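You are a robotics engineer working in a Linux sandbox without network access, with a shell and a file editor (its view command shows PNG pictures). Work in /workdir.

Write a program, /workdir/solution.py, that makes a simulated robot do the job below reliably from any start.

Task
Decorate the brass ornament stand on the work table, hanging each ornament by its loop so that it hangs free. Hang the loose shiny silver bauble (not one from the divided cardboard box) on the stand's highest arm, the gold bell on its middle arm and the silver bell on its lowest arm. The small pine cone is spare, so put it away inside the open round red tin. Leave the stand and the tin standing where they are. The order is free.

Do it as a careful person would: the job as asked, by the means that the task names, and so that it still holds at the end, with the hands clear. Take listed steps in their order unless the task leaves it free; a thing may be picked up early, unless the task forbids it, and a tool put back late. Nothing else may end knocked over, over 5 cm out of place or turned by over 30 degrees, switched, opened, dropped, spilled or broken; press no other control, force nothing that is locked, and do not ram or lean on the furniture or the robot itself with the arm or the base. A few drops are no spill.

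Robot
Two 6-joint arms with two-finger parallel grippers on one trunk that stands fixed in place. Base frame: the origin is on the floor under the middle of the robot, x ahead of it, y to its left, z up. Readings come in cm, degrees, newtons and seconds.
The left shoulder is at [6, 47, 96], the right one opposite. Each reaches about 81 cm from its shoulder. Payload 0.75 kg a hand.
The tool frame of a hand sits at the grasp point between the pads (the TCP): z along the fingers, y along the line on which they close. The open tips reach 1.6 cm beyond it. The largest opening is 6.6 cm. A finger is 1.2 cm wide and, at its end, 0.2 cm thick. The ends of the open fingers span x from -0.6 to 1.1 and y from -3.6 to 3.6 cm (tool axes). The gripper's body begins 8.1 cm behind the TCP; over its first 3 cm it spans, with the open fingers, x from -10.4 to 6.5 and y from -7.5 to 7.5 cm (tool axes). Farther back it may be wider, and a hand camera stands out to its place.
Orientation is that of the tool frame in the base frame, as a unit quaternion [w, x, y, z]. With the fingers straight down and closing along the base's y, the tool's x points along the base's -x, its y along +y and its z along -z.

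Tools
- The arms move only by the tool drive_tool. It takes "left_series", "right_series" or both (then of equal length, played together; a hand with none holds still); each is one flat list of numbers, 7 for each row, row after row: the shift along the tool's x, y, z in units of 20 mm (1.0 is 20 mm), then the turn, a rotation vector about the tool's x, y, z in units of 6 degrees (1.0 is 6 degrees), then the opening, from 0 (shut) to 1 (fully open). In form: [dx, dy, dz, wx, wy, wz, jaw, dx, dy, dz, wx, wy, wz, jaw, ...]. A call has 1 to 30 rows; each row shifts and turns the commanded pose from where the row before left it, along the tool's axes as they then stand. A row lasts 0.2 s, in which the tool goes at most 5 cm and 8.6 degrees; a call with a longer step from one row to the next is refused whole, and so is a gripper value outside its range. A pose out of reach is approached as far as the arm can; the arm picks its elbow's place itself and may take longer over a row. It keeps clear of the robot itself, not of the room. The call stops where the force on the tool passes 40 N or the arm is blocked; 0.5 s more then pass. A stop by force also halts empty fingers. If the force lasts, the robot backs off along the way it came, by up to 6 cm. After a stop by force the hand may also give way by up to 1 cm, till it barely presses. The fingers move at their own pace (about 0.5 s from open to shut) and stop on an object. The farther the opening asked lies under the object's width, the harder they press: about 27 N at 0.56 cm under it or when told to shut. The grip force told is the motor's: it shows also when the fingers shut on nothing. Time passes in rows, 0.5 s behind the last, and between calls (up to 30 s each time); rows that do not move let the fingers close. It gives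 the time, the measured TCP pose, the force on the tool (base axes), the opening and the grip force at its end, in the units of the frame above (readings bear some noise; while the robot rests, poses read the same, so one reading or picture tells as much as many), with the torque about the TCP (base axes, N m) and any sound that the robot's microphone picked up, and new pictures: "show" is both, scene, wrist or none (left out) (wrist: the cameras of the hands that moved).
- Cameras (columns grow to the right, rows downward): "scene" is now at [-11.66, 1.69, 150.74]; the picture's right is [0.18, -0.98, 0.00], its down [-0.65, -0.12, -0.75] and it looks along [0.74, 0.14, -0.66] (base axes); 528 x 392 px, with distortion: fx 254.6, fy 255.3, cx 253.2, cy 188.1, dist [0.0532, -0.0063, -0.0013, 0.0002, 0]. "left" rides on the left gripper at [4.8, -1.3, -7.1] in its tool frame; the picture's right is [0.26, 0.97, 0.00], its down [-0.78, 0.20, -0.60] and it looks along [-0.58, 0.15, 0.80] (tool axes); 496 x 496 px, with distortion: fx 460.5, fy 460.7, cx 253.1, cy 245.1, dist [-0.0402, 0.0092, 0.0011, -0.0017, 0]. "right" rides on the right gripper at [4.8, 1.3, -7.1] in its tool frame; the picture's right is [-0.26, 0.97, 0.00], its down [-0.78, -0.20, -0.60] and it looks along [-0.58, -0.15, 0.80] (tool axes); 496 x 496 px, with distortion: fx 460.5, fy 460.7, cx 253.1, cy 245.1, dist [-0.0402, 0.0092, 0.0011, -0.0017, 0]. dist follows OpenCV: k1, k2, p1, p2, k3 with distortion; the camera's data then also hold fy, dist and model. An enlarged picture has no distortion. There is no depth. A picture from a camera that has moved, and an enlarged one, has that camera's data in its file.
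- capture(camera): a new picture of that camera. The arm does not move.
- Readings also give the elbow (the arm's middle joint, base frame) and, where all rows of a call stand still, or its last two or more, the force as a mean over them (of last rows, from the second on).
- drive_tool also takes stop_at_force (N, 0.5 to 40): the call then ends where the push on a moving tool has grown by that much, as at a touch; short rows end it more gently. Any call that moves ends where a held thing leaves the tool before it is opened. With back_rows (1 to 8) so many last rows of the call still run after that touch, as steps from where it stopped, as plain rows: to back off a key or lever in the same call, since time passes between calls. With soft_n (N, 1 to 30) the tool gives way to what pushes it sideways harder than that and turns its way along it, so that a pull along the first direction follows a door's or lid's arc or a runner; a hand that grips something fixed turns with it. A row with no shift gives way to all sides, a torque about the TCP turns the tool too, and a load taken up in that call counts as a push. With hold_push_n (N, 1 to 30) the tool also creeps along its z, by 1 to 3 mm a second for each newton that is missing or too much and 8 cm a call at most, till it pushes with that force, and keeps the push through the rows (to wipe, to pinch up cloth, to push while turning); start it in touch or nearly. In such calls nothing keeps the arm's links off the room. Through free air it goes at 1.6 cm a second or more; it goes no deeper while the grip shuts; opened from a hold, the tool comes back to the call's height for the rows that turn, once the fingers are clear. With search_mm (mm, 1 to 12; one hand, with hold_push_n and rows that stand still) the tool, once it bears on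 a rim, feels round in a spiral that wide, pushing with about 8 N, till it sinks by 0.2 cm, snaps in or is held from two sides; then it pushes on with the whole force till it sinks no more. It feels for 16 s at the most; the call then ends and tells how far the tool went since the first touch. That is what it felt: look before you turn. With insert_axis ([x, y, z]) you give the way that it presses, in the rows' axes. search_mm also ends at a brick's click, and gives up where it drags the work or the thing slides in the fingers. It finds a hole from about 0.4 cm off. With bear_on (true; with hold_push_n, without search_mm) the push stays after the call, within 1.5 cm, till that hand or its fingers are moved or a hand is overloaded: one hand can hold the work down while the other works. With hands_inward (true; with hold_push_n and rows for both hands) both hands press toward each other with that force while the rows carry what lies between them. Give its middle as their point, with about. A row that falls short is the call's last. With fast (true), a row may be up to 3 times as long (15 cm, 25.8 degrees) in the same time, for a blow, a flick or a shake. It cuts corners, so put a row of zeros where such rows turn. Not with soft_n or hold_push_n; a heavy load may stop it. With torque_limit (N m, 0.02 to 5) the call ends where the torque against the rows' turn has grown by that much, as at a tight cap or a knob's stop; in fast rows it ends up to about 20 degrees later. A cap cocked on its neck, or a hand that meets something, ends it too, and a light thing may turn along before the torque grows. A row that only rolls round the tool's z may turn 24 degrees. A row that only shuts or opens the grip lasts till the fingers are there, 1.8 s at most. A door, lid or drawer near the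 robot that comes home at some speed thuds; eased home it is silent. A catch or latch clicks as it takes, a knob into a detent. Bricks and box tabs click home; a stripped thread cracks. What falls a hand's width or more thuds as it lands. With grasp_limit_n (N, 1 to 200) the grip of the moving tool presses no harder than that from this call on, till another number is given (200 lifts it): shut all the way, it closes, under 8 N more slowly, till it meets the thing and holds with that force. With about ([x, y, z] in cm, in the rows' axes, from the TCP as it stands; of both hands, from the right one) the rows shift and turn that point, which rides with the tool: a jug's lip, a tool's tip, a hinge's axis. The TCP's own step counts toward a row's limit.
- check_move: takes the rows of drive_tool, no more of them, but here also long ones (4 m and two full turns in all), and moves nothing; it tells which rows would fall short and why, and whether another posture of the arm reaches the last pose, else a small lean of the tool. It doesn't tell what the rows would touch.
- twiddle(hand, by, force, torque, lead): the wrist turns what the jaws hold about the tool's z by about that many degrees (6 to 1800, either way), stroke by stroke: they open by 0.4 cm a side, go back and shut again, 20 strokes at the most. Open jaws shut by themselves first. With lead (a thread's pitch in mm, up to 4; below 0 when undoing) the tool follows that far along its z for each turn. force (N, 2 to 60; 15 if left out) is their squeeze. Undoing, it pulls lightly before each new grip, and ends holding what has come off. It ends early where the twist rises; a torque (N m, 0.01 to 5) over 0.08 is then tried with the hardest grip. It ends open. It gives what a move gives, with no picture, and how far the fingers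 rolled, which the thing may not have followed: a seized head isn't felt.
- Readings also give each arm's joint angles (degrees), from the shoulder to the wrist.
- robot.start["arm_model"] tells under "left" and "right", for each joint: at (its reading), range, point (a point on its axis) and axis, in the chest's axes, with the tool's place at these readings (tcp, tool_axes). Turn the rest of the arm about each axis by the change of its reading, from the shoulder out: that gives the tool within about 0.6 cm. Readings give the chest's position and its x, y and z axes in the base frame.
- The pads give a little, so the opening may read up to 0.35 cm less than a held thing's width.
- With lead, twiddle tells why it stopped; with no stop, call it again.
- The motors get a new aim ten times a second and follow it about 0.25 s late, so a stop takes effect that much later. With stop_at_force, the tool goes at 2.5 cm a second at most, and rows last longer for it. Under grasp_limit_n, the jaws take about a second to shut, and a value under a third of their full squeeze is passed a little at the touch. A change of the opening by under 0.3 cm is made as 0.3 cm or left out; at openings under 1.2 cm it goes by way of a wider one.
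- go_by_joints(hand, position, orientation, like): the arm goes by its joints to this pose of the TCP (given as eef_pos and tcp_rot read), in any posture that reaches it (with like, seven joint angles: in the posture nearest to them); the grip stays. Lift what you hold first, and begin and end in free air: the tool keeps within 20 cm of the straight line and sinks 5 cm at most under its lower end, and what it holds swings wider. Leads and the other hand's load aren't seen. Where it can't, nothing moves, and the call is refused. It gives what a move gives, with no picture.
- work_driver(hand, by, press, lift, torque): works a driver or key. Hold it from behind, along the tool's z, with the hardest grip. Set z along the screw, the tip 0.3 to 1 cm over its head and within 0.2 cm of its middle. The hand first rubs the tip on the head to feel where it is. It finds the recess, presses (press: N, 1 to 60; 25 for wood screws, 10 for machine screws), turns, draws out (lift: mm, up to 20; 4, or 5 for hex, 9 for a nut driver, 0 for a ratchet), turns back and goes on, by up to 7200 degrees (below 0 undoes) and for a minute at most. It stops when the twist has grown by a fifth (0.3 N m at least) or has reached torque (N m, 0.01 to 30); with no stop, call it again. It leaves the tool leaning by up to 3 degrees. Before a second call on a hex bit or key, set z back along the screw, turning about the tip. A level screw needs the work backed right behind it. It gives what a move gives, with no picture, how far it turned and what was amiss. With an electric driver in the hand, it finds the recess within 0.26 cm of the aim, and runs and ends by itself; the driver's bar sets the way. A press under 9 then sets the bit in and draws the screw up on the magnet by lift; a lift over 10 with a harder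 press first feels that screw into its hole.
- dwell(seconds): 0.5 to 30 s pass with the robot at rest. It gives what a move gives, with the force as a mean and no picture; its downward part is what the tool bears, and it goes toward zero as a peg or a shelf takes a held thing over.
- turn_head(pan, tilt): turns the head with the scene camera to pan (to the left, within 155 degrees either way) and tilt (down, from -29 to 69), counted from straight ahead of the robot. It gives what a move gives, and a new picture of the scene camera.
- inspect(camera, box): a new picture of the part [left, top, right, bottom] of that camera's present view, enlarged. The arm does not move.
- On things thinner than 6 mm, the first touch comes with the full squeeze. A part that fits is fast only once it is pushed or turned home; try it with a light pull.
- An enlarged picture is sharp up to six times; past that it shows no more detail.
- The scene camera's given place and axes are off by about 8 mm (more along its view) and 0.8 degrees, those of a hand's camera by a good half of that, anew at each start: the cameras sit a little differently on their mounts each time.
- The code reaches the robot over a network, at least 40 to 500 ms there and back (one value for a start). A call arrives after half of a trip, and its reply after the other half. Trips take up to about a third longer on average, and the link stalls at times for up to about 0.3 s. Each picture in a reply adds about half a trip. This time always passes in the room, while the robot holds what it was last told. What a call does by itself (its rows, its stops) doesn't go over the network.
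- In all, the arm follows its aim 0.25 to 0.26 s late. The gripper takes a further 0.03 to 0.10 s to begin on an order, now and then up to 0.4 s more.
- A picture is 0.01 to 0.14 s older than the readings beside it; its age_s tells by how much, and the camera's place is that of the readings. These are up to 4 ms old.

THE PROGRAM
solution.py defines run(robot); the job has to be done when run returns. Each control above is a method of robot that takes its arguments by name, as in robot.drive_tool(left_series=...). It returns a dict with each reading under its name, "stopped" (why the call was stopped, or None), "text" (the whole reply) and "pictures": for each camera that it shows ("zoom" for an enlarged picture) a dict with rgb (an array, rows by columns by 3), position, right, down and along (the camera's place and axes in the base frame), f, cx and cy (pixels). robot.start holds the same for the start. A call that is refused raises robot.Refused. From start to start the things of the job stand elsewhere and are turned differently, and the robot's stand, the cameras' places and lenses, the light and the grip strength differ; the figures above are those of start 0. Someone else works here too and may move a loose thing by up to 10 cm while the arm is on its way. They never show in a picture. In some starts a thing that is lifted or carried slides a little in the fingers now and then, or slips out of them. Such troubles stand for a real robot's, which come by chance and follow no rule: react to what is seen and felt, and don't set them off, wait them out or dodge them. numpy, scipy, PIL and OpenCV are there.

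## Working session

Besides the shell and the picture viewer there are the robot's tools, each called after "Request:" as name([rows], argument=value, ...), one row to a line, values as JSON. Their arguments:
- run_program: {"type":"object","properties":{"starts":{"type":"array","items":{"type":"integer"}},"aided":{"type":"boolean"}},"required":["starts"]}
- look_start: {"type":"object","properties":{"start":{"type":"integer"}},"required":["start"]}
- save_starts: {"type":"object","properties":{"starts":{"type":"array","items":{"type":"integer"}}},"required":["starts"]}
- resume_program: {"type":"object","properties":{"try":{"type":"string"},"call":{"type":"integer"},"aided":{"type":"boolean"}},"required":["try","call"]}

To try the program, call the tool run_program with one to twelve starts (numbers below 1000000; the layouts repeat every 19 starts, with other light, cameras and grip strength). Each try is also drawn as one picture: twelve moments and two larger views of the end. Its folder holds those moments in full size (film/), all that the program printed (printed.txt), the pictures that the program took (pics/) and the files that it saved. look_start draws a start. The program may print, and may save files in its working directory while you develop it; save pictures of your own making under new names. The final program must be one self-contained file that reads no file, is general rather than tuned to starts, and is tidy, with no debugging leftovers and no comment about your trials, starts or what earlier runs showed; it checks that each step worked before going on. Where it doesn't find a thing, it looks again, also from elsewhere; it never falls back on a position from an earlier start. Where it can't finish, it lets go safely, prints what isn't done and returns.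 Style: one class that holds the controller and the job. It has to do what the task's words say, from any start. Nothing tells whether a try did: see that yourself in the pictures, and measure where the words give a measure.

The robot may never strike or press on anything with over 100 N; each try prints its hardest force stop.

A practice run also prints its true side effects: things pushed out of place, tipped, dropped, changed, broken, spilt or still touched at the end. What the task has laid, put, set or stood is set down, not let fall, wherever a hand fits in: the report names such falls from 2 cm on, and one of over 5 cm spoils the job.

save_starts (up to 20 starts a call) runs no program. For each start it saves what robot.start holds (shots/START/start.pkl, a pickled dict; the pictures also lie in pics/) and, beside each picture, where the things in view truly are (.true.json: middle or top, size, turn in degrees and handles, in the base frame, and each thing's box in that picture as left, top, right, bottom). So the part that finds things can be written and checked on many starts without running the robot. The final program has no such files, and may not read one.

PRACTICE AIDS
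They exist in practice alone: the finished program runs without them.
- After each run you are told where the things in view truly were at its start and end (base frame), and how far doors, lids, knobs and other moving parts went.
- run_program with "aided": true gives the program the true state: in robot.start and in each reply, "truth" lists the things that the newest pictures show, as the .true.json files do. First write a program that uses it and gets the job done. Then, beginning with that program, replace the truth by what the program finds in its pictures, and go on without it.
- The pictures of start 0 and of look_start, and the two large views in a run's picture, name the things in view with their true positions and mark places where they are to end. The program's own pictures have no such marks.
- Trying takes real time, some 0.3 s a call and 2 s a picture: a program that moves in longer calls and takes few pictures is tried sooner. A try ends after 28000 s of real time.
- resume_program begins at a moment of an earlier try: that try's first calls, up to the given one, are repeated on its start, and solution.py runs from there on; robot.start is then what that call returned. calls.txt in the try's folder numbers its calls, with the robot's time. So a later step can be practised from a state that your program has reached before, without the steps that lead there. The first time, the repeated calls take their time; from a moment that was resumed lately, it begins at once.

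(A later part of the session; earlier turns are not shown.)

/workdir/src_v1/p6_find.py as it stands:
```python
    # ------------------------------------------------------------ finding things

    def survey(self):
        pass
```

```bash
cd /workdir; cat src/p5_job.py src/p6_find.py
```

```text
# ---------------------------------------------------------------- the job

OFFSETS = {'left': slice(0, 6), 'right': slice(6, 12)}
MOUNTS = {'left': slice(12, 18), 'right': slice(18, 24), 'scene': slice(24, 30)}
STAND_POSE, WOBBLE = slice(30, 34), slice(34, 40)
WORKPLACE = np.array([55.0, 0, 84])
HANG_AT, ENTRY_AT, THREAD_HEIGHT, HANG_DEPTH = 7.3, 13.5, 0.4, LOOP_RADIUS - WIRE_RADIUS - ROD_RADIUS
APPROACH, NEAR, LIFT, GRIP_FORCE = 6.5, 4.5, 7.0, 14
TRAVEL_PACE, CARRY_PACE, FINE_PACE = 4.0, 3.0, 0.8
MOST_TRIES = 7


class Decorator:
    """The controller and the job. A step that fails raises RuntimeError, and the thing is tried afresh."""

    def __init__(self, robot):
        self.robot, self.reading = robot, dict(robot.start)
        self.command, self.held = dict.fromkeys(OTHER), dict.fromkeys(OTHER)
        self.jaw, self.in_step = dict.fromkeys(OTHER, FULL_OPENING), dict.fromkeys(OTHER, False)
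        self.rising = {hand: np.zeros(6, int) for hand in OTHER}
        self.extra_lag = {hand: np.zeros((2, 6)) for hand in OTHER}
        self.mount = {hand: inv(self.read_tool(hand)) @ make_view(robot.start['pictures'][hand]).pose for hand in OTHER}
        self.scene = make_view(robot.start['pictures']['scene'])
        joint_deviations = np.radians([1.2, 1.2, 1.5, 3, 3, 3])
        self.covariance = np.diag(np.r_[joint_deviations, joint_deviations, spread(0.45, 0.5), spread(0.45, 0.5),
                                        spread(1.0, 0.8), 0, 0, 1.0, 0, np.zeros(6)] ** 2)
        self.state = np.zeros(40)
        self.state[STAND_POSE] = 0, 0, TABLE_HEIGHT, 0
        self.stand_found, self.homes = False, []
        self.tin, *self.ornaments = self.things = [
            Data(name=name, shape=shape, arm=arm, tints=tints, pose=None, placed=False, done=False, tries=0)
            for name, shape, arm, *tints in THINGS]

    # ------------------------------------------------------------ readings and the calibrated model

    def call(self, control, **arguments):
        try:
            reply = getattr(self.robot, control)(**arguments)
        except self.robot.Refused as refusal:
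            raise RuntimeError(f'{control} was refused: {refusal}') from refusal
        self.reading.update(reply)
        return reply

    def read_tool(self, hand):
        quaternion = np.roll(self.reading[f'{hand}_tcp_rot'], -1)
        return frame(self.reading[f'{hand}_eef_pos'], Rotation.from_quat(quaternion).as_rotvec())

    def joints(self, hand):
        return solve(hand, self.read_tool(hand))

    def opening(self, hand):
        return self.reading[f'{hand}_gripper_width']

    def true_joints(self, hand, joints=None):
        return (self.joints(hand) if joints is None else joints) + self.state[OFFSETS[hand]]

    def tool(self, hand, joints=None):
        return links(hand, self.true_joints(hand, joints))[2]

    def joints_for(self, hand, tool):
        return solve(hand, tool) - self.state[OFFSETS[hand]]

    def stand(self, state=None):
        x, y, z, yaw = (self.state if state is None else state)[STAND_POSE]
        return frame([x, y, z], yaw * Z)

    def table(self):
        return place_of(self.stand())[2]

    def spot_under(self, shape, pose):
        return np.r_[apply(pose, shape.middle)[:2], self.table()]

    def clutter(self, without=None):
        """Spheres for the stand and for the things that are known to rest or hang somewhere."""
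        things = [thing for thing in self.things if thing.pose is not None and thing is not without]
        return np.vstack([carried(self.stand(), STAND.solid)]
                         + [carried(thing.pose, solid_of(thing.shape)) for thing in things])

    def obstacles(self, hand, without=None):
        return np.vstack([TRUNK, arm_balls(OTHER[hand], self.true_joints(OTHER[hand])), self.clutter(without)])

    def room(self, hand, joints, opening, spheres, load=()):
        """The clearance of an arm in each posture."""
        flat = self.true_joints(hand, joints).reshape(-1, 6)
        return np.concatenate([clearance(arm_boxes(hand, part, opening, load), spheres, self.table())
                               for part in np.array_split(flat, len(flat) // 200 + 1)]).reshape(joints.shape[:-1])

    # ------------------------------------------------------------ moving

    def jump(self, hand, joints):
        """Goes to a posture by an absolute order, after which the commanded pose is known exactly."""
        tool = links(hand, joints)[2]
        self.command[hand] = None
        reply = self.call('go_by_joints', hand=hand, position=place_of(tool).tolist(),
                          orientation=np.roll(Rotation.from_matrix(tool[:3, :3]).as_quat(), 1).tolist(),
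                          like=np.insert(np.degrees(joints), 2, 0).tolist())
        if reply['stopped']:
            raise RuntimeError(f"the {hand} arm stopped: {reply['stopped']}")
        self.command[hand], self.in_step[hand] = joints, True

    def legs(self, hand, path):
        """The lengths of a path's legs in cm, turns counted as the rows' limits weigh them."""
        tools = links(hand, path)[2]
        steps = inv(tools[..., :-1, :, :]) @ tools[..., 1:, :, :]
        turns = np.arccos(np.clip(np.trace(steps, axis1=-2, axis2=-1) / 2 - 1, -1, 1))
        return np.max([norm(place_of(steps), axis=-1), 32 * turns, 25 * np.abs(np.diff(path, axis=-2)).max(-1)], 0)

    def drive(self, hand, commands, **options):
        """Sends commanded postures as rows, with more between those far apart; gives the reason of a stop, if any."""
        path = np.vstack([self.joints(hand) if self.command[hand] is None else self.command[hand], commands])
        counts = (self.legs(hand, path) / 4.4).astype(int) + 1
        path = np.vstack([path[0]] + [np.linspace(a, b, count + 1)[1:] for a, b, count in zip(path, path[1:], counts)])
        tools = links(hand, path)[2]
        steps = inv(tools[:-1]) @ tools[1:]
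        rows = np.column_stack([place_of(steps) / 2, spin_of(steps) / (6 * DEGREE),
                                np.full(len(steps), self.jaw[hand] / FULL_OPENING)])
        for first in range(0, len(rows), 30):
            part = rows[first:first + 30]
            stop = self.call('drive_tool', **{f'{hand}_series': part.ravel().tolist()}, **options)['stopped']
            self.command[hand] = None if stop else path[first + len(part)]
            if stop:
                self.in_step[hand] = False
                return stop
        return None

    def follow(self, hand, path, pace, patience=3):
        """Eases along a path of postures. The command leads each joint by its lag, which is learnt from the result.

        Friction alone can stop a call by force, so the way is taken up again where the hand is clear of everything."""
        path = np.vstack([self.joints(hand), path])
        legs = self.legs(hand, path)
        time = np.linspace(0, 1, int(1.4 * legs.sum() / pace) + 3)
        aims = resampled(path, legs, time ** 2 * (3 - 2 * time))
        commands = []
        for index, aim in enumerate(aims):
            trend = aims[min(index + 2, len(aims) - 1)] - aims[max(index - 1, 0)]
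            self.rising[hand] = np.where(np.abs(trend) > 0.05 * DEGREE, trend > 0, self.rising[hand])
            commands.append(aim - np.choose(self.rising[hand], lag(hand, aim) + self.extra_lag[hand]))
        stop = self.drive(hand, commands + commands[-1:])
        if not stop:
            self.extra_lag[hand][self.rising[hand], range(6)] += 0.6 * (self.joints(hand) - aims[-1])
            self.extra_lag[hand] = np.clip(self.extra_lag[hand], -2.5 * DEGREE, 2.5 * DEGREE)
            return
        room = self.room(hand, self.joints(hand), self.opening(hand), self.obstacles(hand))
        if 'force' not in stop or not patience or room < 0.5:
            raise RuntimeError(f'the {hand} arm stopped: {stop}')
        self.follow(hand, aims[np.argmin(norm(aims - self.joints(hand), axis=1)):], 0.7 * pace, patience - 1)

    def settle(self, hand, tool, tolerance):
        for _ in range(3):
            if norm(place_of(self.tool(hand)) - place_of(tool)) < tolerance:
                return
            self.follow(hand, self.joints_for(hand, tool), FINE_PACE)

    def glide(self, hand, tool, pace=FINE_PACE):
        """Moves the tool along a straight line."""
        start = self.tool(hand)
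        steps = np.outer(np.linspace(0, 1, 13)[1:], difference(tool, start, 0 * Z))
        path = self.joints_for(hand, frame(place_of(start) + steps[:, :3], steps[:, 3:]) @ frame(spin=spin_of(start)))
        if np.any((path < LOWEST - 6 * DEGREE) | (path > HIGHEST + 4 * DEGREE)):
            raise RuntimeError(f'the {hand} arm cannot reach that far')
        self.follow(hand, path, pace)

    def travel(self, hand, goal, margin=3.5):
        """Moves to a posture along a curve that is bent at random until it keeps clear of everything.

        A load goes as straight as it can, so that it stays above the table."""
        start, spheres, thing = self.joints(hand), self.obstacles(hand), self.held[hand]
        load = carried(thing.grip, solid_of(thing.shape)) if thing else ()
        time = np.linspace(0, 1, 44)[:, None]
        direct = straight_way(hand, start, goal, time) if thing else start + time * (goal - start)
        line = place_of(links(hand, direct)[2])
        limits = np.min([EASY, start, goal], 0), np.max([HIGHEST, start, goal], 0)
        weights = np.hstack([3 * time * (1 - time) ** 2, 3 * time ** 2 * (1 - time)])
        random, best = np.random.default_rng(0), Data(bends=np.zeros((2, 6)), cost=np.inf)
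        for turn, (scatter, count) in enumerate([(0, 1)] + [(0.5, 30), (0.25, 30), (0.12, 30)] * 5):
            bends = best.bends + scatter * random.normal(size=(count, 2, 6))
            paths = np.clip(direct + weights @ bends, *limits)
            room = self.room(hand, paths, self.opening(hand), spheres, load)
            run = np.insert(np.cumsum(self.legs(hand, paths), 1), 0, 0, 1)
            need = np.minimum(np.minimum(room[:, :1] + 0.2 * run, room[:, -1:] + 0.2 * (run[:, -1:] - run)), margin)
            lack = ((need - room) / np.maximum(need, 1)).max(1)
            astray = norm(place_of(links(hand, paths)[2]) - line, axis=-1).mean(1) if thing else 0
            costs = 10 * np.maximum(lack - 0.1, 0) + run[:, -1] / 40 + astray / 8
            pick = np.argmin(costs)
            if costs[pick] < best.cost:
                best = Data(bends=bends[pick], cost=costs[pick], path=paths[pick], lack=lack[pick])
            if best.lack < 0.15 and turn % 3 == 0:
                break
        if best.lack > 0.5:
            raise RuntimeError(f'the {hand} arm has no free way')
        self.follow(hand, best.path[1:], CARRY_PACE if thing else TRAVEL_PACE)

    def park(self, hand):
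        if np.abs(self.joints(hand) - PARKED).max() > 5 * DEGREE:
            self.travel(hand, PARKED)
        if not self.in_step[hand]:
            self.jump(hand, PARKED)

    def set_jaw(self, hand, opening):
        self.jaw[hand] = min(opening, FULL_OPENING)
        resting = self.joints(hand) if self.command[hand] is None else self.command[hand]
        stop = self.drive(hand, [resting] * 6, grasp_limit_n=GRIP_FORCE)
        if stop:
            raise RuntimeError(f'the {hand} hand stopped: {stop}')

    # ------------------------------------------------------------ looking and calibrating

    def camera_pose(self, view, state):
        pose = view.mount @ frame(*np.split(state[MOUNTS[view.camera]], 2)) @ frame(*np.split(state[WOBBLE], 2))
        if view.camera == 'scene':
            return pose
        return links(view.camera, view.joints + state[OFFSETS[view.camera]])[2] @ pose

    def calibrated(self, view, camera):
        view.camera, view.mount = camera, self.mount.get(camera, view.pose)
        view.joints = self.joints(camera) if camera in OTHER else None
        view.pose = self.camera_pose(view, self.state)
        view.boxes = joined(*(arm_boxes(hand, self.true_joints(hand), self.opening(hand)) for hand in OTHER))
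        return view

    def look(self, hand):
        return self.calibrated(make_view(self.call('capture', camera=hand)['pictures'][hand]), hand)

    def zoom(self, middle, width, tiles=1):
        """An enlarged view from the head, `width` cm wide at a place, put together of tiles by tiles pictures."""
        size = np.array(self.scene.rgb.shape[1::-1])
        scale = np.clip(size[0] * tiles * norm(middle - place_of(self.scene.pose)) / (width * self.scene.f), tiles, 6)
        corner = np.clip(project(self.scene, middle) - size * tiles / scale / 2, 0, size * (1 - tiles / scale))
        whole = Data(rgb=np.zeros((size[1] * tiles, size[0] * tiles, 3), np.uint8), pose=self.scene.pose,
                     f=self.scene.f * scale, centre=(self.scene.centre - corner) * scale)
        for place in grid(range(tiles), range(tiles)).T:
            box = np.r_[corner + place * size / scale - 2, corner + (place + 1) * size / scale + 2]
            box = np.clip(box, 0, np.tile(size, 2)).round().astype(int).tolist()
            tile = make_view(self.call('inspect', camera='scene', box=box)['pictures']['zoom'])
            ratio = whole.f / tile.f
            warp = np.column_stack([ratio * np.eye(2), whole.centre - ratio * tile.centre])
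            cv2.warpAffine(tile.rgb, warp, whole.rgb.shape[1::-1], whole.rgb, cv2.INTER_CUBIC, cv2.BORDER_TRANSPARENT)
        return self.calibrated(whole, 'scene')

    def learn(self, view, found, model, wobble):
        """Corrects the calibration and the view by a fitted pose that model(state) should give (an iterated Kalman
        update). `wobble` is the error that this view has on its own. An unlikely fit is turned down."""
        def residual(state):
            expected = view.pose @ inv(self.camera_pose(view, state)) @ model(state)
            return difference(expected, found.pose, found.shape.middle)

        covariance, state = self.covariance.copy(), self.state
        covariance[WOBBLE, WOBBLE] = np.diag(wobble ** 2)
        noise = 2 * found.covariance + np.diag(spread(0.05, [0.15, 0.15, 0.5]) ** 2)
        for _ in range(3):
            error = residual(state)
            slopes = np.column_stack([residual(state + 1e-5 * step) - error for step in np.eye(len(state))]) / 1e-5
            error = error + slopes @ (self.state - state)
            weight = inv(slopes @ covariance @ slopes.T + noise)
            gain = covariance @ slopes.T @ weight
            state = self.state - gain @ error
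        if error @ weight @ error > 45:
            return False
        view.pose = self.camera_pose(view, state)
        self.state, self.covariance = state, covariance - gain @ slopes @ covariance
        self.state[WOBBLE] = self.covariance[WOBBLE] = self.covariance[:, WOBBLE] = 0
        if view.camera in OTHER:
            self.covariance[OFFSETS[view.camera], OFFSETS[view.camera]] += np.eye(6) * (0.05 * DEGREE) ** 2
        return True

    def learn_from_fingers(self, hand, view):
        tool, bare = self.tool(hand), Data(**dict(vars(view), boxes=None))
        guesses = frame(np.outer(np.arange(-1.5, 1.6, 0.25), view.pose[:3, 2])) @ tool
        found = locate([bare], make_fingers(self.opening(hand)), guesses, 1.6, 30, spread(0.8, 1.5), tool)
        return found.share > 0.65 and self.learn(
            bare, found, lambda state: links(hand, view.joints + state[OFFSETS[hand]])[2], spread(0.03, 0.1))

    def learn_from_stand(self, view, roughly=False):
        """Finds the stand in a view, which may be several degrees off while an arm is known but roughly."""
        stand, along = self.stand(), view.pose[:3, 2]
        roll, depth = grid(range(-10, 11, 2), (-1.5, 0, 1.5)) if roughly else grid((-1, 0, 1), (0,))
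        guesses = frame(np.outer(depth, along)) @ around(place_of(view.pose), np.outer(roll * DEGREE, along)) @ stand
        reach, deviations = (8, spread(4, 6)) if roughly else (1.5, spread(1.5, 4))
        found = locate([view], STAND, guesses, reach, STAND.density, deviations, stand)
        wobble = spread(0.15, 0.25) if view.camera in OTHER else spread(0.1, 0.1)
        return found.share > 0.5 and found.seen > 0.15 and self.learn(view, found, self.stand, wobble)

    def viewpoints(self, hand, target, distances, slopes, spheres, margin):
        """Postures from which a hand's camera faces a target: their joints, eyes and costs."""
        distance, bearing, slope, roll = grid(distances, range(0, 360, 10), slopes, (-50, -25, 0, 25, 50))
        cameras = (frame(target) @ about(Z, bearing * DEGREE) @ about(Y, (90 + slope) * DEGREE)
                   @ about(Z, (90 + roll) * DEGREE) @ frame(np.outer(-distance, Z)))
        mount = self.mount[hand] @ frame(*np.split(self.state[MOUNTS[hand]], 2))
        kept, joints, costs = self.feasible(hand, [cameras @ inv(mount)], np.zeros(len(cameras)), FULL_OPENING, spheres,
                                            least=margin, margin=2.0 * margin)
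        if not len(kept):
            raise RuntimeError(f'the {hand} hand has no place to look from')
        return Data(joints=joints[:, 0], eyes=place_of(cameras[kept]), costs=costs)

    def peer(self, hand, target, distances, slopes, near, margin):
        """Looks at a target with a hand's camera, from a posture near the given one."""
        options = self.viewpoints(hand, target, distances, slopes, self.obstacles(hand), margin)
        self.travel(hand, options.joints[np.argmin(options.costs + 3 * norm(options.joints - near, axis=1))])
        return self.look(hand)

    def calibrate(self, hand):
        """Looks at the stand from unlike postures until three views have been of use."""
        visited, useful = [], 0
        for _ in range(8):
            options = self.viewpoints(hand, apply(self.stand(), 19 * Z), (38, 44), range(0, 71, 10),
                                      self.obstacles(hand), 5)
            costs = options.costs + 0.3 * norm(options.joints - self.joints(hand), axis=1)
            for joints in visited:
                costs = costs + 5 * np.exp(-((options.joints - joints) ** 2).sum(1) / 1.5)
            visited.append(options.joints[np.argmin(costs)])
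            self.travel(hand, visited[-1], margin=8)
            view = self.look(hand)
            self.learn_from_fingers(hand, view)
            if self.learn_from_stand(self.calibrated(view, hand), roughly=True):
                useful += 1
            else:
                self.track_stand(self.zoom(WORKPLACE, 100, 2))
            if useful == 3:
                return self.park(hand)
        raise RuntimeError(f'the {hand} hand does not see the stand')

    # ------------------------------------------------------------ finding things

    def cells(self):
        """Spots at the table's height that cover what the arms can reach."""
        x, y = grid(range(24, 90, CELL), range(-48, 49, CELL))
        spots = np.column_stack([x, y, self.table() + 0 * x])
        return spots[np.min([norm(spots - shoulder(hand), axis=1) for hand in OTHER], 0) < 84]

    def track_stand(self, view):
        """Makes sure of the stand in a view from the head, and searches for it if it is not where it was."""
        if self.stand_found and self.learn_from_stand(view):
            return True
        found = search(view, STAND, self.cells(), STAND.rests[0][::15], lambda pose: True)
        if not found:
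            return False
        for _ in range(2):
            found = locate([view], STAND, found.pose @ STAND.rests[0], 0.8, STAND.density, spread(2, [1.5, 1.5, 20]))
        if found.share < 0.55:
            return False
        before = self.stand()
        self.state[STAND_POSE] = *place_of(found.pose)[:2], self.table(), np.arctan2(found.pose[1, 0], found.pose[0, 0])
        self.covariance[STAND_POSE, STAND_POSE] += np.diag([25, 25, 0, 0.1])
        self.learn(view, found, self.stand, spread(0.1, 0.1))
        self.stand_found = True
        for thing in self.ornaments:
            if thing.arm and thing.placed and thing.pose is not None:
                thing.pose = self.stand() @ inv(before) @ thing.pose
        return True

    def find_stand(self):
        """Turns the head until it sees the stand, and gives that view."""
        for pan, tilt in (0, 45), (0, 38), (20, 45), (-20, 45):
            self.scene = make_view(self.call('turn_head', pan=pan, tilt=tilt)['pictures']['scene'])
            view = self.zoom(apply(about(Z, pan * DEGREE), WORKPLACE), 100, 2)
            if self.track_stand(view):
                return view
        raise RuntimeError('the stand is not found')

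    def crossing(self, thing, pose):
        """Where along its arm the rod's line passes the plane of the loop, and how far from the loop's middle."""
        loop = inv(self.stand() @ ARMS[thing.arm]) @ pose @ frame(thing.shape.loop * Z)
        along = place_of(loop) @ loop[:3, 1] / (loop[0, 1] + 1e-9)
        return along, norm(along * X - place_of(loop))

    def find_hanging(self, view, thing):
        """The fit of an ornament that hangs free from its arm, or None."""
        along, yaw = grid((4, 5.5, 7, 8.5), range(40, 141, 20))
        guesses = (self.stand() @ ARMS[thing.arm] @ frame(np.outer(along, X) - HANG_DEPTH * Z) @ about(Z, yaw * DEGREE)
                   @ frame(-thing.shape.loop * Z))
        found = locate([view], thing.shape, guesses, 0.8, 12, spread([1, 1, 0.3], [5, 5, 25]))
        along, off = self.crossing(thing, found.pose)
        hangs = 3.5 < along < ROD_TIP[0] and off < LOOP_RADIUS + 0.3 and found.pose[2, 2] > 0.95
        return found if hangs and found.share > 0.5 and found.seen > 0.6 else None

    def find_resting(self, view, thing):
        """The fit of a thing on the table, sought first where it was, or None."""
        shape = thing.shape
        taken = [apply(other.pose, other.shape.middle) for other in self.ornaments
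                 if other is not thing and other.pose is not None and thing.arm]

        def plausible(pose):
            free = all(norm(apply(pose, shape.middle) - middle) > 3 for middle in taken)
            colour = tint(view, shape, pose)
            return free and np.all((thing.tints[0] < colour) & (colour < thing.tints[1]))

        stages = [(self.cells(), shape.rests[0])] + [(self.cells(), rests[:48:3]) for rests in shape.rests[1:]]
        if thing.pose is not None:
            stages.insert(0, (self.spot_under(shape, thing.pose)[None], np.vstack(shape.rests)))
        return next(filter(None, (search(view, shape, *stage, plausible) for stage in stages)), None)

    def examine(self, view, things):
        """Notes where the things are in a view and whether they are in place; gives those that it does not show."""
        missing = []
        for thing in things:
            found = self.find_hanging(view, thing) if thing.arm and thing.placed else None
            thing.done = bool(found)
            found = found or self.find_resting(view, thing)
            if not found:
                missing.append(thing)
                continue
            thing.pose = found.pose
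            if thing.shape is CONE and self.tin.pose is not None:
                thing.done = norm(self.spot_under(CONE, thing.pose) - self.spot_under(TIN, self.tin.pose)) < 4.5
            thing.placed = thing.done
        return missing

    def survey(self, things):
        """Looks for things from the head and then, for those that are still missing, from the hands."""
        view = self.zoom(WORKPLACE, 100, 2)
        self.track_stand(view)
        missing = self.examine(view, things)
        for hand, target, slopes in [('left', [0, 10, 14], (20, 30, 40)), ('right', [0, -12, 5], (40, 50, 60)),
                                     ('left', [14, 14, 5], (40, 50, 60)), ('right', [14, -10, 5], (40, 50, 60))]:
            if missing:
                view = self.peer(hand, place_of(self.stand()) + target, (34, 40), slopes, PARKED, 4)
                self.learn_from_stand(view)
                missing = self.examine(view, missing)
                self.park(hand)
        for thing in missing:
            thing.tries += MOST_TRIES // 2 + 1
            if not thing.placed:
                thing.pose = None
```

```bash
cd /workdir; cat src/p7_job.py
```

```text
    # ------------------------------------------------------------ planning

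    def feasible(self, hand, stages, costs, opening, spheres, least=0.3, margin=2.5, limit=np.inf):
        """Of the options, each with a tool pose in every stage, gives the indices, joints and costs of those that
        the arm reaches without touching anything and that cost less than the limit."""
        kept, joints = np.arange(len(costs)), np.zeros((len(costs), 0, 6))
        for tools in stages:
            joints = np.concatenate([joints, self.joints_for(hand, tools[kept])[:, None]], 1)
            total = costs[kept] + strain(joints).max(1)
            good = (total < limit) & (np.ptp(joints, axis=1).max(1) < 45 * DEGREE)
            kept, joints, costs_so_far = kept[good], joints[good], total[good]
        room, total = np.full(len(kept), margin), costs_so_far
        for stage in np.roll(range(len(stages)), 2):
            room = np.minimum(room, self.room(hand, joints[:, stage], opening, spheres))
            total = costs_so_far + 8 * (1 - room / margin) ** 2
            good = (room > least) & (total < limit)
            kept, joints, room, costs_so_far, total = (each[good] for each in (kept, joints, room, costs_so_far, total))
        return kept, joints, total

    def goals(self, thing):
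        """The poses in which a thing may be let go, their costs, and the shifts from them to the stages on the way."""
        if not thing.arm:
            if self.tin.pose is None:
                raise RuntimeError('the tin is not found')
            x, y, yaw = grid(np.linspace(-1.2, 1.2, 5), np.linspace(-1.2, 1.2, 5), range(0, 360, 20))
            poses = frame(place_of(self.tin.pose) + np.column_stack([x, y, 1.1 + 0 * x]), np.outer(yaw * DEGREE, Z))
            return Data(poses=poses, costs=(x ** 2 + y ** 2) / 4, shifts=[8 * Z, 6 * Z, 0 * Z], opening=5.4)
        arm = self.stand() @ ARMS[thing.arm]
        yaw, side, lean, sway = grid(range(-40, 41, 10), (-90, 90), range(-20, 21, 10), range(-20, 21, 10))
        poses = (arm @ frame([HANG_AT, 0, 0.2 - HANG_DEPTH], (np.outer(lean, Y) + np.outer(sway, X)) * DEGREE)
                 @ about(Z, (side + yaw) * DEGREE) @ frame(-thing.shape.loop * Z))
        rise = (THREAD_HEIGHT + HANG_DEPTH - 0.2) * Z
        return Data(poses=poses, costs=(yaw / 22) ** 2 + (lean / 14) ** 2 + (sway / 16) ** 2, opening=FULL_OPENING,
                    shifts=[rise + (ENTRY_AT - HANG_AT) * arm[:3, 0], rise, 0 * Z])

    def resting_goals(self, poses, costs=0):
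        poses = frame(0.3 * Z) @ poses
        return Data(poses=np.vstack([poses, poses @ about(Z, np.pi)]), costs=np.tile(costs + np.zeros(len(poses)), 2),
                    shifts=[LIFT * Z, 0 * Z], opening=FULL_OPENING)

    def free_spots(self, thing, pose):
        """Spots where a thing can be set down, nearest to a pose first. They lie between spots that bore something."""
        here = self.spot_under(thing.shape, pose)
        known = np.array([here, place_of(self.stand())] + self.homes)
        spots = np.unique((known[:, None] + known).reshape(-1, 3) / 2, axis=0) * [1, 1, 0] + self.table() * Z
        spheres = self.clutter(thing)
        spheres = spheres[spheres[:, 2] < self.table() + 11]
        gaps = (norm(spots[:, None, :2] - spheres[:, :2], axis=-1) - spheres[:, 3]).min(1)
        spots = spots[gaps > min(3.3 if thing.shape is not BAUBLE else 5, np.max(gaps) - 0.01)]
        return spots[np.argsort(norm(spots - here, axis=1))]

    def delivery(self, hand, thing, grasps, costs, starts, goals, best=None):
        """The cheapest pairing of a grasp with a goal, with the tool poses and joints of its stages, if it beats the
        best so far. `starts` are the postures from which the grasps set out."""
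        costs, spheres = np.add.outer(costs, goals.costs).ravel(), self.obstacles(hand, thing)
        for pairs in np.array_split(np.argsort(costs), len(costs) // 3000 + 1):
            limit = best.cost if best else np.inf
            if costs[pairs[0]] + 1 > limit:
                break
            grasp, goal = divmod(pairs, len(goals.poses))
            tools = goals.poses[goal] @ grasps[grasp]
            stages = [frame(shift) @ tools for shift in goals.shifts] + [tools @ frame(-APPROACH * Z)]
            swing = np.abs(self.joints_for(hand, stages[0]) - starts[grasp]).max(1)
            kept, joints, totals = self.feasible(hand, stages, costs[pairs] + 0.6 * swing, goals.opening, spheres,
                                                 limit=limit)
            if len(kept):
                pick = np.argmin(totals)
                best = Data(hand=hand, grasp=grasps[grasp[kept[pick]]], goal=goals.poses[goal[kept[pick]]], goals=goals,
                            cost=totals[pick], tools=[stage[kept[pick]] for stage in stages], joints=joints[pick])
        return best

    def transfer(self, thing, pose, goals, hands):
        """The best way to take a thing from a pose to one of the goals, or None."""
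        best, shape = None, thing.shape
        tools = pose @ shape.grasps.poses
        stages = [tools @ frame(-APPROACH * Z), tools, frame(LIFT * Z) @ tools]
        for hand in hands:
            spheres = np.vstack([self.obstacles(hand, thing), carried(pose, solid_loop(shape) - [0, 0, 0, 0.5])])
            kept, joints, costs = self.feasible(hand, stages, shape.grasps.costs, FULL_OPENING, spheres)
            order = np.argsort(costs)[:400]
            if len(order):
                best = self.delivery(hand, thing, shape.grasps.poses[kept[order]], costs[order], joints[order, -1],
                                     goals, best)
        return best

    def plan(self, thing, hands):
        """A way to the thing's goal (and True) or else a way to set it down so that there is one (and False)."""
        goals, shape = self.goals(thing), thing.shape
        plan = self.transfer(thing, thing.pose, goals, hands)
        if plan:
            return plan, True
        for spot in self.free_spots(thing, thing.pose)[:5]:
            poses = resting_at(shape, shape.rests[0][::2], spot)
            onward = [self.transfer(thing, pose, goals, OTHER) for pose in poses]
            good = [index for index, way in enumerate(onward) if way]
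            if good:
                costs = np.array([onward[index].cost for index in good])
                plan = self.transfer(thing, thing.pose, self.resting_goals(poses[good], costs), hands)
            if plan:
                return plan, False
        raise RuntimeError('no grasp leads to its place')

    def redelivery(self, hand, thing, goals, near=None):
        """The stages to one of the goals with the thing as it now lies in the hand, little turned from a pose."""
        if near is not None:
            turns = norm(spin_of(goals.poses @ inv(near)), axis=1) / (20 * DEGREE)
            goals = Data(**dict(vars(goals), costs=goals.costs + np.minimum(turns ** 2, 2 * turns)))
        plan = self.delivery(hand, thing, inv(thing.grip)[None], np.zeros(1), self.joints(hand)[None], goals)
        if not plan:
            raise RuntimeError('its place is out of reach with this grip')
        return plan

    # ------------------------------------------------------------ picking up and letting go

    def accept(self, thing, found):
        """Takes a close look's fit as a resting thing's pose, and tells how far that is from the last one."""
        if found.share < 0.42 or found.seen < 0.3:
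            raise RuntimeError(f'the {thing.name} is not where it was')
        before, thing.pose = thing.pose, found.pose
        return difference(thing.pose, before, thing.shape.middle)[:3]

    def go_and_see(self, hand, thing, near):
        shape = thing.shape
        view = self.peer(hand, apply(thing.pose, shape.middle), (19, 24), range(30, 71, 10), near, 2.5)
        self.accept(thing, locate_resting(view, shape, self.spot_under(shape, thing.pose), 3, shape.density))

    def check_hold(self, hand, thing):
        if not thing.shape.widths[0] < self.opening(hand) < thing.shape.widths[1]:
            raise RuntimeError('it is not in the fingers')

    def pick_up(self, hand, thing, grasp):
        """Closes in on a thing until two looks agree on where it lies, takes it and lifts it."""
        shape, tool = thing.shape, thing.pose @ grasp
        self.travel(hand, self.joints_for(hand, tool @ frame(-APPROACH * Z)))
        for look in range(4):
            before = thing.pose
            moved = self.accept(thing, locate([self.look(hand)], shape, before[None], 1.5, shape.density,
                                              resting_deviations(before)))
            tool = frame(difference(thing.pose, before, place_of(grasp))[:3]) @ tool
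            if look and norm(moved) < 0.5:
                break
            if look == 3 or norm(moved) > 1.5:
                raise RuntimeError(f'the {thing.name} has moved')
            self.glide(hand, tool @ frame(-NEAR * Z))
            self.settle(hand, tool @ frame(-NEAR * Z), 0.2)
        self.glide(hand, tool)
        self.settle(hand, tool, 0.25)
        self.set_jaw(hand, 0)
        grip = inv(self.tool(hand)) @ thing.pose
        thing.grip = frame(-apply(grip, place_of(grasp))[1] * Y) @ grip
        self.held[hand], thing.rest, thing.pose = thing, thing.pose, None
        self.check_hold(hand, thing)
        self.glide(hand, frame(LIFT * Z) @ tool, 1.5)
        self.check_hold(hand, thing)

    def let_go(self, hand, thing, opening, retreat=True):
        tool = self.tool(hand)
        self.set_jaw(hand, opening)
        self.held[hand], thing.pose = None, tool @ thing.grip
        if retreat:
            self.glide(hand, tool @ frame(-APPROACH * Z))

    def set_down(self, hand, thing, plan):
        """Lowers a thing from above its goal and lets it go."""
        self.settle(hand, plan.tools[-3], 0.3)
        self.glide(hand, plan.tools[-2])
        self.settle(hand, plan.tools[-2], 0.25)
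        self.let_go(hand, thing, self.opening(hand) + 1.4 if plan.goals.opening < FULL_OPENING else FULL_OPENING)

    def put_back(self, hand, thing):
        shape, spots = thing.shape, self.free_spots(thing, thing.rest)
        as_it_was = about(Z, np.arange(0, 360, 30) * DEGREE) @ frame(-self.table() * Z) @ thing.rest
        rests = np.vstack([shape.rests[0], as_it_was])
        poses = np.vstack([resting_at(shape, rests, spot) for spot in spots])
        costs = norm(place_of(poses) - place_of(thing.rest), axis=1) / 5 + (poses[:, 2, 2] < 0.9)
        plan = self.redelivery(hand, thing, self.resting_goals(poses, costs))
        self.travel(hand, plan.joints[0])
        self.set_down(hand, thing, plan)

    # ------------------------------------------------------------ hanging and stowing

    def watch(self, hand, thing, plan, shun=()):
        """Takes the free hand to where its camera sees the loop and the arm of the stand past the working hand."""
        target = apply(self.stand() @ ARMS[thing.arm], np.array([8, 0, -2]))
        postures = self.true_joints(plan.hand, plan.joints)
        spheres = np.vstack([self.obstacles(hand)] + [arm_balls(plan.hand, joints) for joints in postures[::3]])
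        options = self.viewpoints(hand, target, (27, 32, 38), range(0, 71, 10), spheres, 2.5)
        sight = target - options.eyes
        rods = unit(apply(self.stand(), STAND.wires[0][::3]) - options.eyes[:, None])
        costs = (options.costs + norm(sight, axis=1) / 10 + 0.3 * norm(options.joints - self.joints(hand), axis=1)
                 + 8 * np.maximum(0.8 - np.abs(unit(sight) @ plan.goal[:3, 1]), 0) ** 2
                 + 4 * (np.einsum('ijk,ik->ij', rods, unit(sight)) < np.cos(26 * DEGREE)).mean(1))
        hung = [cubes(carried(other.pose, other.shape.solid)) for other in self.ornaments if other.placed]
        for tool, joints in zip(plan.tools[:2], postures):
            marks = apply(tool @ inv(plan.grasp), solid_of(thing.shape)[:, :3])
            costs += 8 * hidden(options.eyes[:, None], marks[None], joined(arm_boxes(plan.hand, joints, 4), *hung)).mean(1)
        for eye in shun:
            costs += 6 * np.exp(-((options.eyes - eye) ** 2).sum(1) / 150)
        self.travel(hand, options.joints[np.argmin(costs)])
        return options.eyes[np.argmin(costs)]

    def view_of_stand(self, hand):
        """A hand's view, corrected by the stand in it; or None, after a look from the head whether that has moved."""
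        view = self.look(hand)
        if self.learn_from_stand(view):
            return view
        self.track_stand(self.zoom(WORKPLACE, 100, 2))
        return None

    def measure_grip(self, hand, thing):
        """Measures how the thing lies in the hand, from the free hand and the head; tells whether the loop was seen."""
        self.check_hold(hand, thing)
        views = [self.view_of_stand(OTHER[hand])]
        if not views[0]:
            return False
        tool, shape = self.tool(hand), thing.shape
        expected = tool @ thing.grip
        if in_sight(self.calibrated(Data(**vars(self.scene)), 'scene'), apply(expected, shape.wires[0])).mean() > 0.4:
            views.append(self.zoom(apply(expected, shape.loop * Z), 28))
        for reach, swings, yaws in (2, range(-30, 31, 10), (-20, 0, 20)), (3, range(-60, 61, 15), range(-80, 81, 20)):
            swing, yaw = grid(swings, yaws) * DEGREE
            guesses = tool @ about(Y, swing) @ thing.grip @ about(Z, yaw)
            found = locate(views, shape, guesses, reach, shape.density, spread(reach / 2, 8 * reach), expected)
            if found.share > 0.45 and found.wire_share > 0.45:
                thing.grip = inv(tool) @ found.pose
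                return True
        return False

    def line_up(self, hand, thing, plan, eyes):
        """Brings the loop before the tip of the arm until a look shows it in line with the rod."""
        for _ in range(9):
            seen = self.measure_grip(hand, thing)
            pose = self.tool(hand) @ thing.grip
            plan = self.redelivery(hand, thing, self.goals(thing), pose)
            error = difference(plan.tools[0] @ thing.grip, pose, thing.shape.loop * Z)
            if seen and norm(error[:3]) < 0.8 and norm(error[3:]) < 10 * DEGREE:
                return plan
            if not seen and len(eyes) > 3:
                raise RuntimeError('the loop cannot be seen')
            if not seen:
                eyes.append(self.watch(OTHER[hand], thing, plan, eyes))
            self.travel(hand, plan.joints[0])
            self.settle(hand, plan.tools[0], 0.3)
        raise RuntimeError('the loop does not stay in line with the arm')

    def move_loop(self, hand, thing, along, height, pace=FINE_PACE):
        """Shifts the middle of the loop to a place along the thing's arm and above it."""
        tool = self.tool(hand)
        aim = apply(self.stand() @ ARMS[thing.arm], along * X + height * Z)
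        self.glide(hand, frame(aim - apply(tool @ thing.grip, thing.shape.loop * Z)) @ tool, pace)

    def hang(self, hand, thing, plan, eye):
        eyes = [eye]
        if not self.view_of_stand(OTHER[hand]):
            plan = self.redelivery(hand, thing, self.goals(thing), plan.goal)
        self.travel(hand, plan.joints[0])
        for _ in range(3):
            plan = self.line_up(hand, thing, plan, eyes)
            entry, threaded = plan.tools[:2]
            self.settle(hand, entry, 0.25)
            thing.placed = True
            self.glide(hand, threaded)
            seen = self.measure_grip(hand, thing)
            along, off = self.crossing(thing, self.tool(hand) @ thing.grip)
            if seen and 4 < along < ROD_LENGTH - 0.5 and off < LOOP_RADIUS:
                self.move_loop(hand, thing, HANG_AT, 0.2 - HANG_DEPTH, 0.5)
                return self.let_go(hand, thing, FULL_OPENING)
            self.glide(hand, entry)
            thing.placed = False
        raise RuntimeError('the loop does not go onto the arm')

    def stow(self, hand, thing, plan):
        """Sets the thing down in the tin, once two looks from above it agree on where the tin stands."""
        self.travel(hand, plan.joints[0])
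        for look in range(6):
            before, deviations = self.tin.pose, resting_deviations(self.tin.pose)
            views = [self.zoom(apply(before, TIN.middle), 44), self.look(hand)]
            found = locate(views[:1], TIN, before[None], 11, TIN.density, deviations)
            moved = self.accept(self.tin, locate(views, TIN, found.pose[None], 0.5, TIN.density, deviations))
            plan = self.redelivery(hand, thing, self.goals(thing), plan.goal)
            self.check_hold(hand, thing)
            if look and norm(moved) < 0.5:
                self.set_down(hand, thing, plan)
                thing.placed = True
                return
            self.travel(hand, plan.joints[1])
        raise RuntimeError('the tin does not stand still')

    def handle(self, thing):
        plan, final = self.plan(thing, OTHER)
        hand = plan.hand
        eye = self.watch(OTHER[hand], thing, plan) if final and thing.arm else None
        self.go_and_see(hand, thing, self.joints_for(hand, thing.pose @ plan.grasp @ frame(-APPROACH * Z)))
        plan, final = self.plan(thing, [hand])
        if final and thing.arm and eye is None:
            eye = self.watch(OTHER[hand], thing, plan)
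        self.pick_up(hand, thing, plan.grasp)
        plan = self.redelivery(hand, thing, plan.goals, plan.goal)
        if not final:
            self.travel(hand, plan.joints[0])
            self.set_down(hand, thing, plan)
        elif thing.arm:
            self.hang(hand, thing, plan, eye)
        else:
            self.stow(hand, thing, plan)

    # ------------------------------------------------------------ the whole job

    def clear_hand(self, hand):
        """Puts back what a hand still holds, opens it and parks its arm."""
        thing = self.held[hand]
        if thing and self.opening(hand) > 1:
            if thing.placed:
                self.move_loop(hand, thing, ENTRY_AT, THREAD_HEIGHT)
                thing.placed = False
            self.put_back(hand, thing)
        elif thing:
            self.let_go(hand, thing, FULL_OPENING, thing.placed)
            thing.pose = thing.pose if thing.placed else None
        self.park(hand)
        if self.jaw[hand] < FULL_OPENING:
            self.set_jaw(hand, FULL_OPENING)

    def attempt(self, name, step, *arguments):
        try:
            step(*arguments)
        except RuntimeError as trouble:
            print(f'{name}: {trouble}')
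            return False
        return True

    def clear_away(self):
        """Clears both hands; each gets three tries, since the other one may be in its way."""
        for _ in range(3):
            if all([self.attempt(f'{hand} hand', self.clear_hand, hand) for hand in OTHER]):
                return
        raise RuntimeError('the hands cannot be cleared')

    def work(self):
        for hand in OTHER:
            self.jump(hand, PARKED)
        self.examine(self.find_stand(), self.things)
        self.homes = [self.spot_under(thing.shape, thing.pose) for thing in self.things if thing.pose is not None]
        for hand in OTHER:
            if not self.attempt('calibration', self.calibrate, hand):
                self.clear_away()
                self.calibrate(hand)
        for _ in range(4 * MOST_TRIES):
            waiting = [thing for thing in self.ornaments if not thing.done and thing.tries < MOST_TRIES]
            checked = waiting or [thing for thing in self.ornaments if thing.done]
            if not self.attempt('survey', self.survey, [self.tin] + checked):
                self.clear_away()
            ready = [thing for thing in checked if not thing.placed and thing.pose is not None]
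            if ready:
                thing = min(ready, key=lambda each: each.tries)
                thing.tries += 1
                self.attempt(thing.name, self.handle, thing)
                self.clear_away()
            elif not waiting and all(thing.done or thing.tries >= MOST_TRIES for thing in checked):
                return


def run(robot):
    job = Decorator(robot)
    job.attempt('stopped', job.work)
    for thing in job.ornaments:
        if not thing.done:
            print(f'Not done: the {thing.name} is not seen', f'on the {thing.arm} arm.' if thing.arm else 'in the tin.')
```

```bash
cd /workdir; cat dev/hooks.py dev/lg.sh dev/build.sh dev/lib.py dev/ed.py; ls runs | tail -20; nproc
```

```text
# ======== dev only
import pickle as _pk, time as _tm, traceback as _tb, threading as _th, os as _os
_LOG = open('log.txt', 'w'); _REC = []; _N = [0]; _J = [None]; _T0 = _tm.time()
np.set_printoptions(linewidth=200, suppress=True, precision=2)
def log(*a):
    j = _J[0]; print('%6.1f c%d' % (j.reading.get('clock', 0), j.ncall) if j else '', *a, file=_LOG, flush=True)
_NAMES={'gold bell ornament':'gold bell','silver bell ornament':'silver bell','shiny silver bauble':'silver bauble','pine cone ornament':'pine cone','round tin':'tin'}
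def true_poses(truth):
    T={o['name']:o for o in truth}; out={}
    for k,n in _NAMES.items():
        if k in T:
            o=T[k]; P=frame(o['centre'],np.radians(o['yaw'])*Z)@about(X,np.radians(o['tilt']))
            out[n]=P@frame(-Z*(2.3 if 'bauble' in k else o['size'][2]/2))
    if 'top arm of the stand' in T:
        o=T['top arm of the stand']; a=np.radians(o['yaw']-90); out['stand']=frame(o['top'],a*Z)@frame([-7,0,-33.2])
    return out
def overlay(r,k=0,size=330):
    v=r.parts[k]; sc=size/len(v.rgb)
    im=cv2.resize(np.clip(v.rgb,0,255).astype(np.uint8)[...,::-1],(size,size),interpolation=cv2.INTER_CUBIC if sc>1 else cv2.INTER_AREA).copy()
    _,u,n,w,vis=drawn(v,r.shape,r.pose)
    for x,o in list(zip((u+.5)*sc-.5,vis))[::2]:
        if np.abs(x).max()<1e4: cv2.circle(im,tuple(int(t) for t in np.round(x*8)),6,(255,255,0) if o else (0,0,255),-1,shift=3)
    cv2.putText(im,'%.2f w%.2f s%.2f'%(r.share,r.wire_share,r.seen),(3,size-5),0,.45,(0,255,0),1)
    return im
import sys as _sys
def _note(r, who, views, shape, extra=''):
    _N[0] += 1
    if r is not None and who != 'learn_from_fingers':
        for i in range(len(r.parts)):
            im = overlay(r, i); cv2.putText(im, '%d %s c%d' % (_N[0], who, _J[0].ncall), (3, 14), 0, .45, (0, 255, 0), 1); cv2.imwrite('o%03d_%d_%s.jpg' % (_N[0], i, who), im)
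    name = [n for n in ('STAND','BELL','BAUBLE','CONE','TIN') if globals()[n] is shape]
    log('  locate', _N[0], who, *name, 'NONE' if r is None else 'share %.2f wire %.2f seen %.2f n %d' % (r.share, r.wire_share, r.seen, len(views)), extra)
    if who != 'learn_from_fingers':
        for v in views:
            if not hasattr(v, 'png'): v.png = cv2.imencode('.png', v.rgb)[1]
        _REC.append(dict(kind='locate', n=_N[0], who=who, views=[Data(**dict(vars(v), rgb=v.png)) for v in views], shape=name, pose=None if r is None else r.pose, truth=dict(_J[0].truth), stand=_J[0].stand(), args=_A[0]))
_A = [None]
_locate, _locate_resting, _search = locate, locate_resting, search
def locate(views, shape, *a, **k):
    who = _sys._getframe(1).f_code.co_name
    r = _locate(views, shape, *a, **k)
    if who not in ('locate_resting', '<listcomp>') and _J[0]:
        e = a[4] if len(a) > 4 else a[0][0]; _A[0] = a
        _note(r, who, views, shape, 'd %s' % (difference(r.pose, e, shape.middle) * [1, 1, 1, 57.3, 57.3, 57.3]).round(1))
    return r
def locate_resting(view, shape, *a):
    who = _sys._getframe(1).f_code.co_name
    r = _locate_resting(view, shape, *a); _A[0] = a
    if who != 'search': _note(r, who, [view], shape, 'at %s axis %s' % (place_of(r.pose), r.pose[:3, 2]))
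    return r
def search(view, shape, spots, guesses, plausible):
    r = _search(view, shape, spots, guesses, plausible); _A[0] = None
    _note(r, 'search', [view], shape, '%s spots %d' % (view.camera, len(spots)) + ('' if r is None else ' at %s axis %s tint %s' % (place_of(r.pose), r.pose[:3, 2], tint(view, shape, r.pose))))
    return r
def _wrap(name, after=None, before=None):
    f = getattr(Decorator, name)
    def g(self, *a, **k):
        b = before(self, *a, **k) if before else None
        try:
            r = f(self, *a, **k)
        except RuntimeError as e:
            log('  !!', name, e); raise
        if after: after(self, r, b, *a, **k)
        return r
    setattr(Decorator, name, g)
def _called(self, r, b, control, **k):
    self.ncall += 1
    if r.get('truth'):
        for n, P in true_poses(r['truth']).items():
            if n in self.truth and norm(place_of(P) - place_of(self.truth[n])) > 0.7 and not any(t and t.name == n for t in self.held.values()): log('  TRUTH', n, place_of(self.truth[n]).round(1), '->', place_of(P).round(1), P[:3, 2])
            self.truth[n] = P
    if r.get('stopped'): log('  STOPPED', control, r['stopped'], '|', r['text'][:300].replace('\n', ' '))
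    r.pop('text', None)
_wrap('call', _called)
def _followed(self, r, b, hand, path, pace, *a):
    g = np.atleast_2d(path)[-1]; q = self.joints(hand)
    _REC.append(dict(kind='follow', hand=hand, start=b, goal=g, q=q, cmd=self.command[hand], rising=self.rising[hand].copy(), pace=pace))
    log('    follow', hand, pace, 'dq', np.degrees(g - b).round(1), 'err', np.degrees(q - g), 'tcp', place_of(self.tool(hand)) - place_of(self.tool(hand, g)), 'w %.2f' % self.opening(hand))
_wrap('follow', _followed, lambda self, hand, *a: self.joints(hand))
_wrap('learn', lambda self, r, b, view, found, *a: log('  learn', view.camera, r, 'offs', np.degrees(self.state[OFFSETS[view.camera]]) if view.camera in OTHER else '', 'mount', self.state[MOUNTS[view.camera]] * [1, 1, 1, 57.3, 57.3, 57.3], 'stand', self.state[STAND_POSE] * [1, 1, 1, 57.3]))
def _planned(self, r, b, thing, hands):
    p, final = r; t = thing.pose @ p.grasp; g = p.tools[-2]
    hp = lambda t: 'head %.0f pitch %.0f yz %.2f xz %.2f' % (np.degrees(np.arctan2(t[1, 2], t[0, 2])), -np.degrees(np.arcsin(t[2, 2])), t[2, 1], t[2, 0])
    log('plan', thing.name, p.hand, final, 'cost %.1f' % p.cost, '| pick', hp(t), '| goal', hp(g), 'tilt %.0f' % np.degrees(np.arccos(min(1, p.goal[2, 2]))), 'yaw %.0f' % np.degrees(np.arcsin((self.stand() @ ARMS[thing.arm])[:3, 0] @ p.goal[:3, 0])) if thing.arm else '', 'hold', place_of(p.grasp).round(1), 'q', np.degrees(self.joints_for(p.hand, t)).round(), np.degrees(p.joints[-2]).round(), 'cpu %.1f' % (_tm.process_time() - b))
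_wrap('plan', _planned, lambda *a: _tm.process_time())
_wrap('set_jaw', lambda self, r, b, hand, o: log('  jaw', hand, o, '->', self.opening(hand), self.reading[hand + '_grip_force']))
_wrap('measure_grip', lambda self, r, b, hand, thing: log('  grip', r, 'change', difference(thing.grip, b, thing.shape.loop * Z) * [1, 1, 1, 57.3, 57.3, 57.3], 'loop in arm', apply(inv(self.stand() @ ARMS[thing.arm]) @ self.tool(hand) @ thing.grip, thing.shape.loop * Z)), lambda self, hand, thing: thing.grip)
_wrap('watch', lambda self, r, b, hand, *a: log('  watch', hand, r - place_of(self.stand())))
_wrap('survey', lambda self, r, b, things: log('surveyed', [(t.name, 'done' if t.done else 'placed' if t.placed else None if t.pose is None else 'err %.1f' % norm(place_of(self.stand() @ inv(self.truth['stand']) @ self.truth[t.name]) - place_of(t.pose)) if t.name in self.truth and 'stand' in self.truth else 'seen') for t in things]))
for _n in ('handle', 'pick_up', 'hang', 'stow', 'let_go', 'put_back', 'calibrate', 'set_down', 'travel', 'glide'):
    _wrap(_n, None, (lambda n: lambda self, *a, **k: log(n, *[getattr(x, 'name', x) for x in a if isinstance(x, str) or hasattr(x, 'name')]) if n not in ('travel', 'glide') else None)(_n))
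_init = Decorator.__init__
def _new_init(self, robot):
    self.ncall = 0; self.truth = true_poses(robot.start.get('truth') or []); _init(self, robot); _J[0] = self
Decorator.__init__ = _new_init
_run = run
def run(robot):
    def bite():
        print('WATCHDOG', flush=True); _pk.dump(_REC, open('rec.pkl', 'wb')); _os._exit(3)
    t = _th.Timer(2400, bite); t.daemon = True; t.start()
    try:
        _run(robot)
    except Exception:
        log(_tb.format_exc()); print(_tb.format_exc()[-400:])
    finally:
        t.cancel(); _pk.dump(_REC, open('rec.pkl', 'wb')); log('end real %.0f cpu %.0f' % (_tm.time() - _T0, _tm.process_time()))
#!/bin/bash
# lg.sh run from to : compact log between sim times
awk -v a=${2:-0} -v b=${3:-1e9} '$1>=a && $1<=b' runs/$1/log.txt | grep -vE "follow|learn_from_fingers|learn (left|right|scene) True|learn_from_stand STAND share 0.[6-9]|!! (travel|glide|hang|follow|plan|pick_up|stow)" | sed -E 's/yz [-0-9.]+ xz [-0-9.]+//g; s/hold \[[^]]*\]//; s/  +/ /g; s/\.([] ])/\1/g; s/\[ /[/g; s/ \]/]/g; s/locate //; s/share //; s/wire /w/; s/seen /s/; s/^ //' | cut -c1-${W:-170}
#!/bin/bash
cd /workdir; cat src/p[1-7]*.py > solution.py; for f in "$@"; do cat dev/$f.py >> solution.py; done; python3 -m py_compile solution.py; wc -l solution.py
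import sys,pickle,time,glob,json; sys.path.insert(0,'/workdir/dev')
exec(''.join(open(f).read() for f in sorted(glob.glob('/workdir/src/p[1-4]*.py'))))
from mont import mont
np.set_printoptions(linewidth=200,suppress=True,precision=2)
def overlay(r,k=0,size=330):
    v=r.parts[k]; sc=size/len(v.rgb)
    im=cv2.resize(np.clip(v.rgb,0,255).astype(np.uint8)[...,::-1],(size,size),interpolation=cv2.INTER_CUBIC if sc>1 else cv2.INTER_AREA).copy()
    _,u,n,w,vis=drawn(v,r.shape,r.pose)
    for s in(-1,1):
        for x,o in zip((u+s*n*w[:,None]+.5)*sc-.5,vis):
            if np.abs(x).max()<1e4: cv2.circle(im,tuple(int(t) for t in np.round(x*8)),4,(255,255,0) if o else (0,0,255),-1,shift=3)
    cv2.putText(im,'%.2f w%.2f s%.2f'%(r.share,r.wire_share,r.seen),(3,size-5),0,.45,(0,255,0),1)
    return im
NAMES={'gold bell ornament':'gold bell','silver bell ornament':'silver bell','shiny silver bauble':'silver bauble','pine cone ornament':'pine cone','round tin':'tin'}
def true_poses(truth):
    T={o['name']:o for o in truth}; out={}
    for k,n in NAMES.items():
        if k in T:
            o=T[k]; P=frame(o['centre'],np.radians(o['yaw'])*Z)@about(X,np.radians(o['tilt']))
            out[n]=P@frame(-Z*(2.3 if 'bauble' in k else o['size'][2]/2))
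    if 'top arm of the stand' in T:
        o=T['top arm of the stand']; a=np.radians(o['yaw']-90); out['stand']=frame(o['top'],a*Z)@frame([-7,0,-33.2])
    return out
def sub(path, old, new):
    path='/workdir/src/'+path if '/' not in path else path
    s=open(path).read(); assert s.count(old)==1, (path, s.count(old), old); open(path,'w').write(s.replace(old,new))
def between(path, a, b, new):
    path='/workdir/src/'+path if '/' not in path else path
    s=open(path).read(); assert s.count(a)==1,(a,s.count(a)); i=s.index(a); j=s.index(b,i) if b else len(s); open(path,'w').write(s[:i]+new+s[j:])
006_start5
006_start8
007_start0
007_start8
008_start0
008_start1
008_start10
008_start11
008_start2
008_start3
008_start4
008_start5
008_start6
008_start7
008_start8
008_start9
009_start0
009_start1
009_start4
009_start8
2
```

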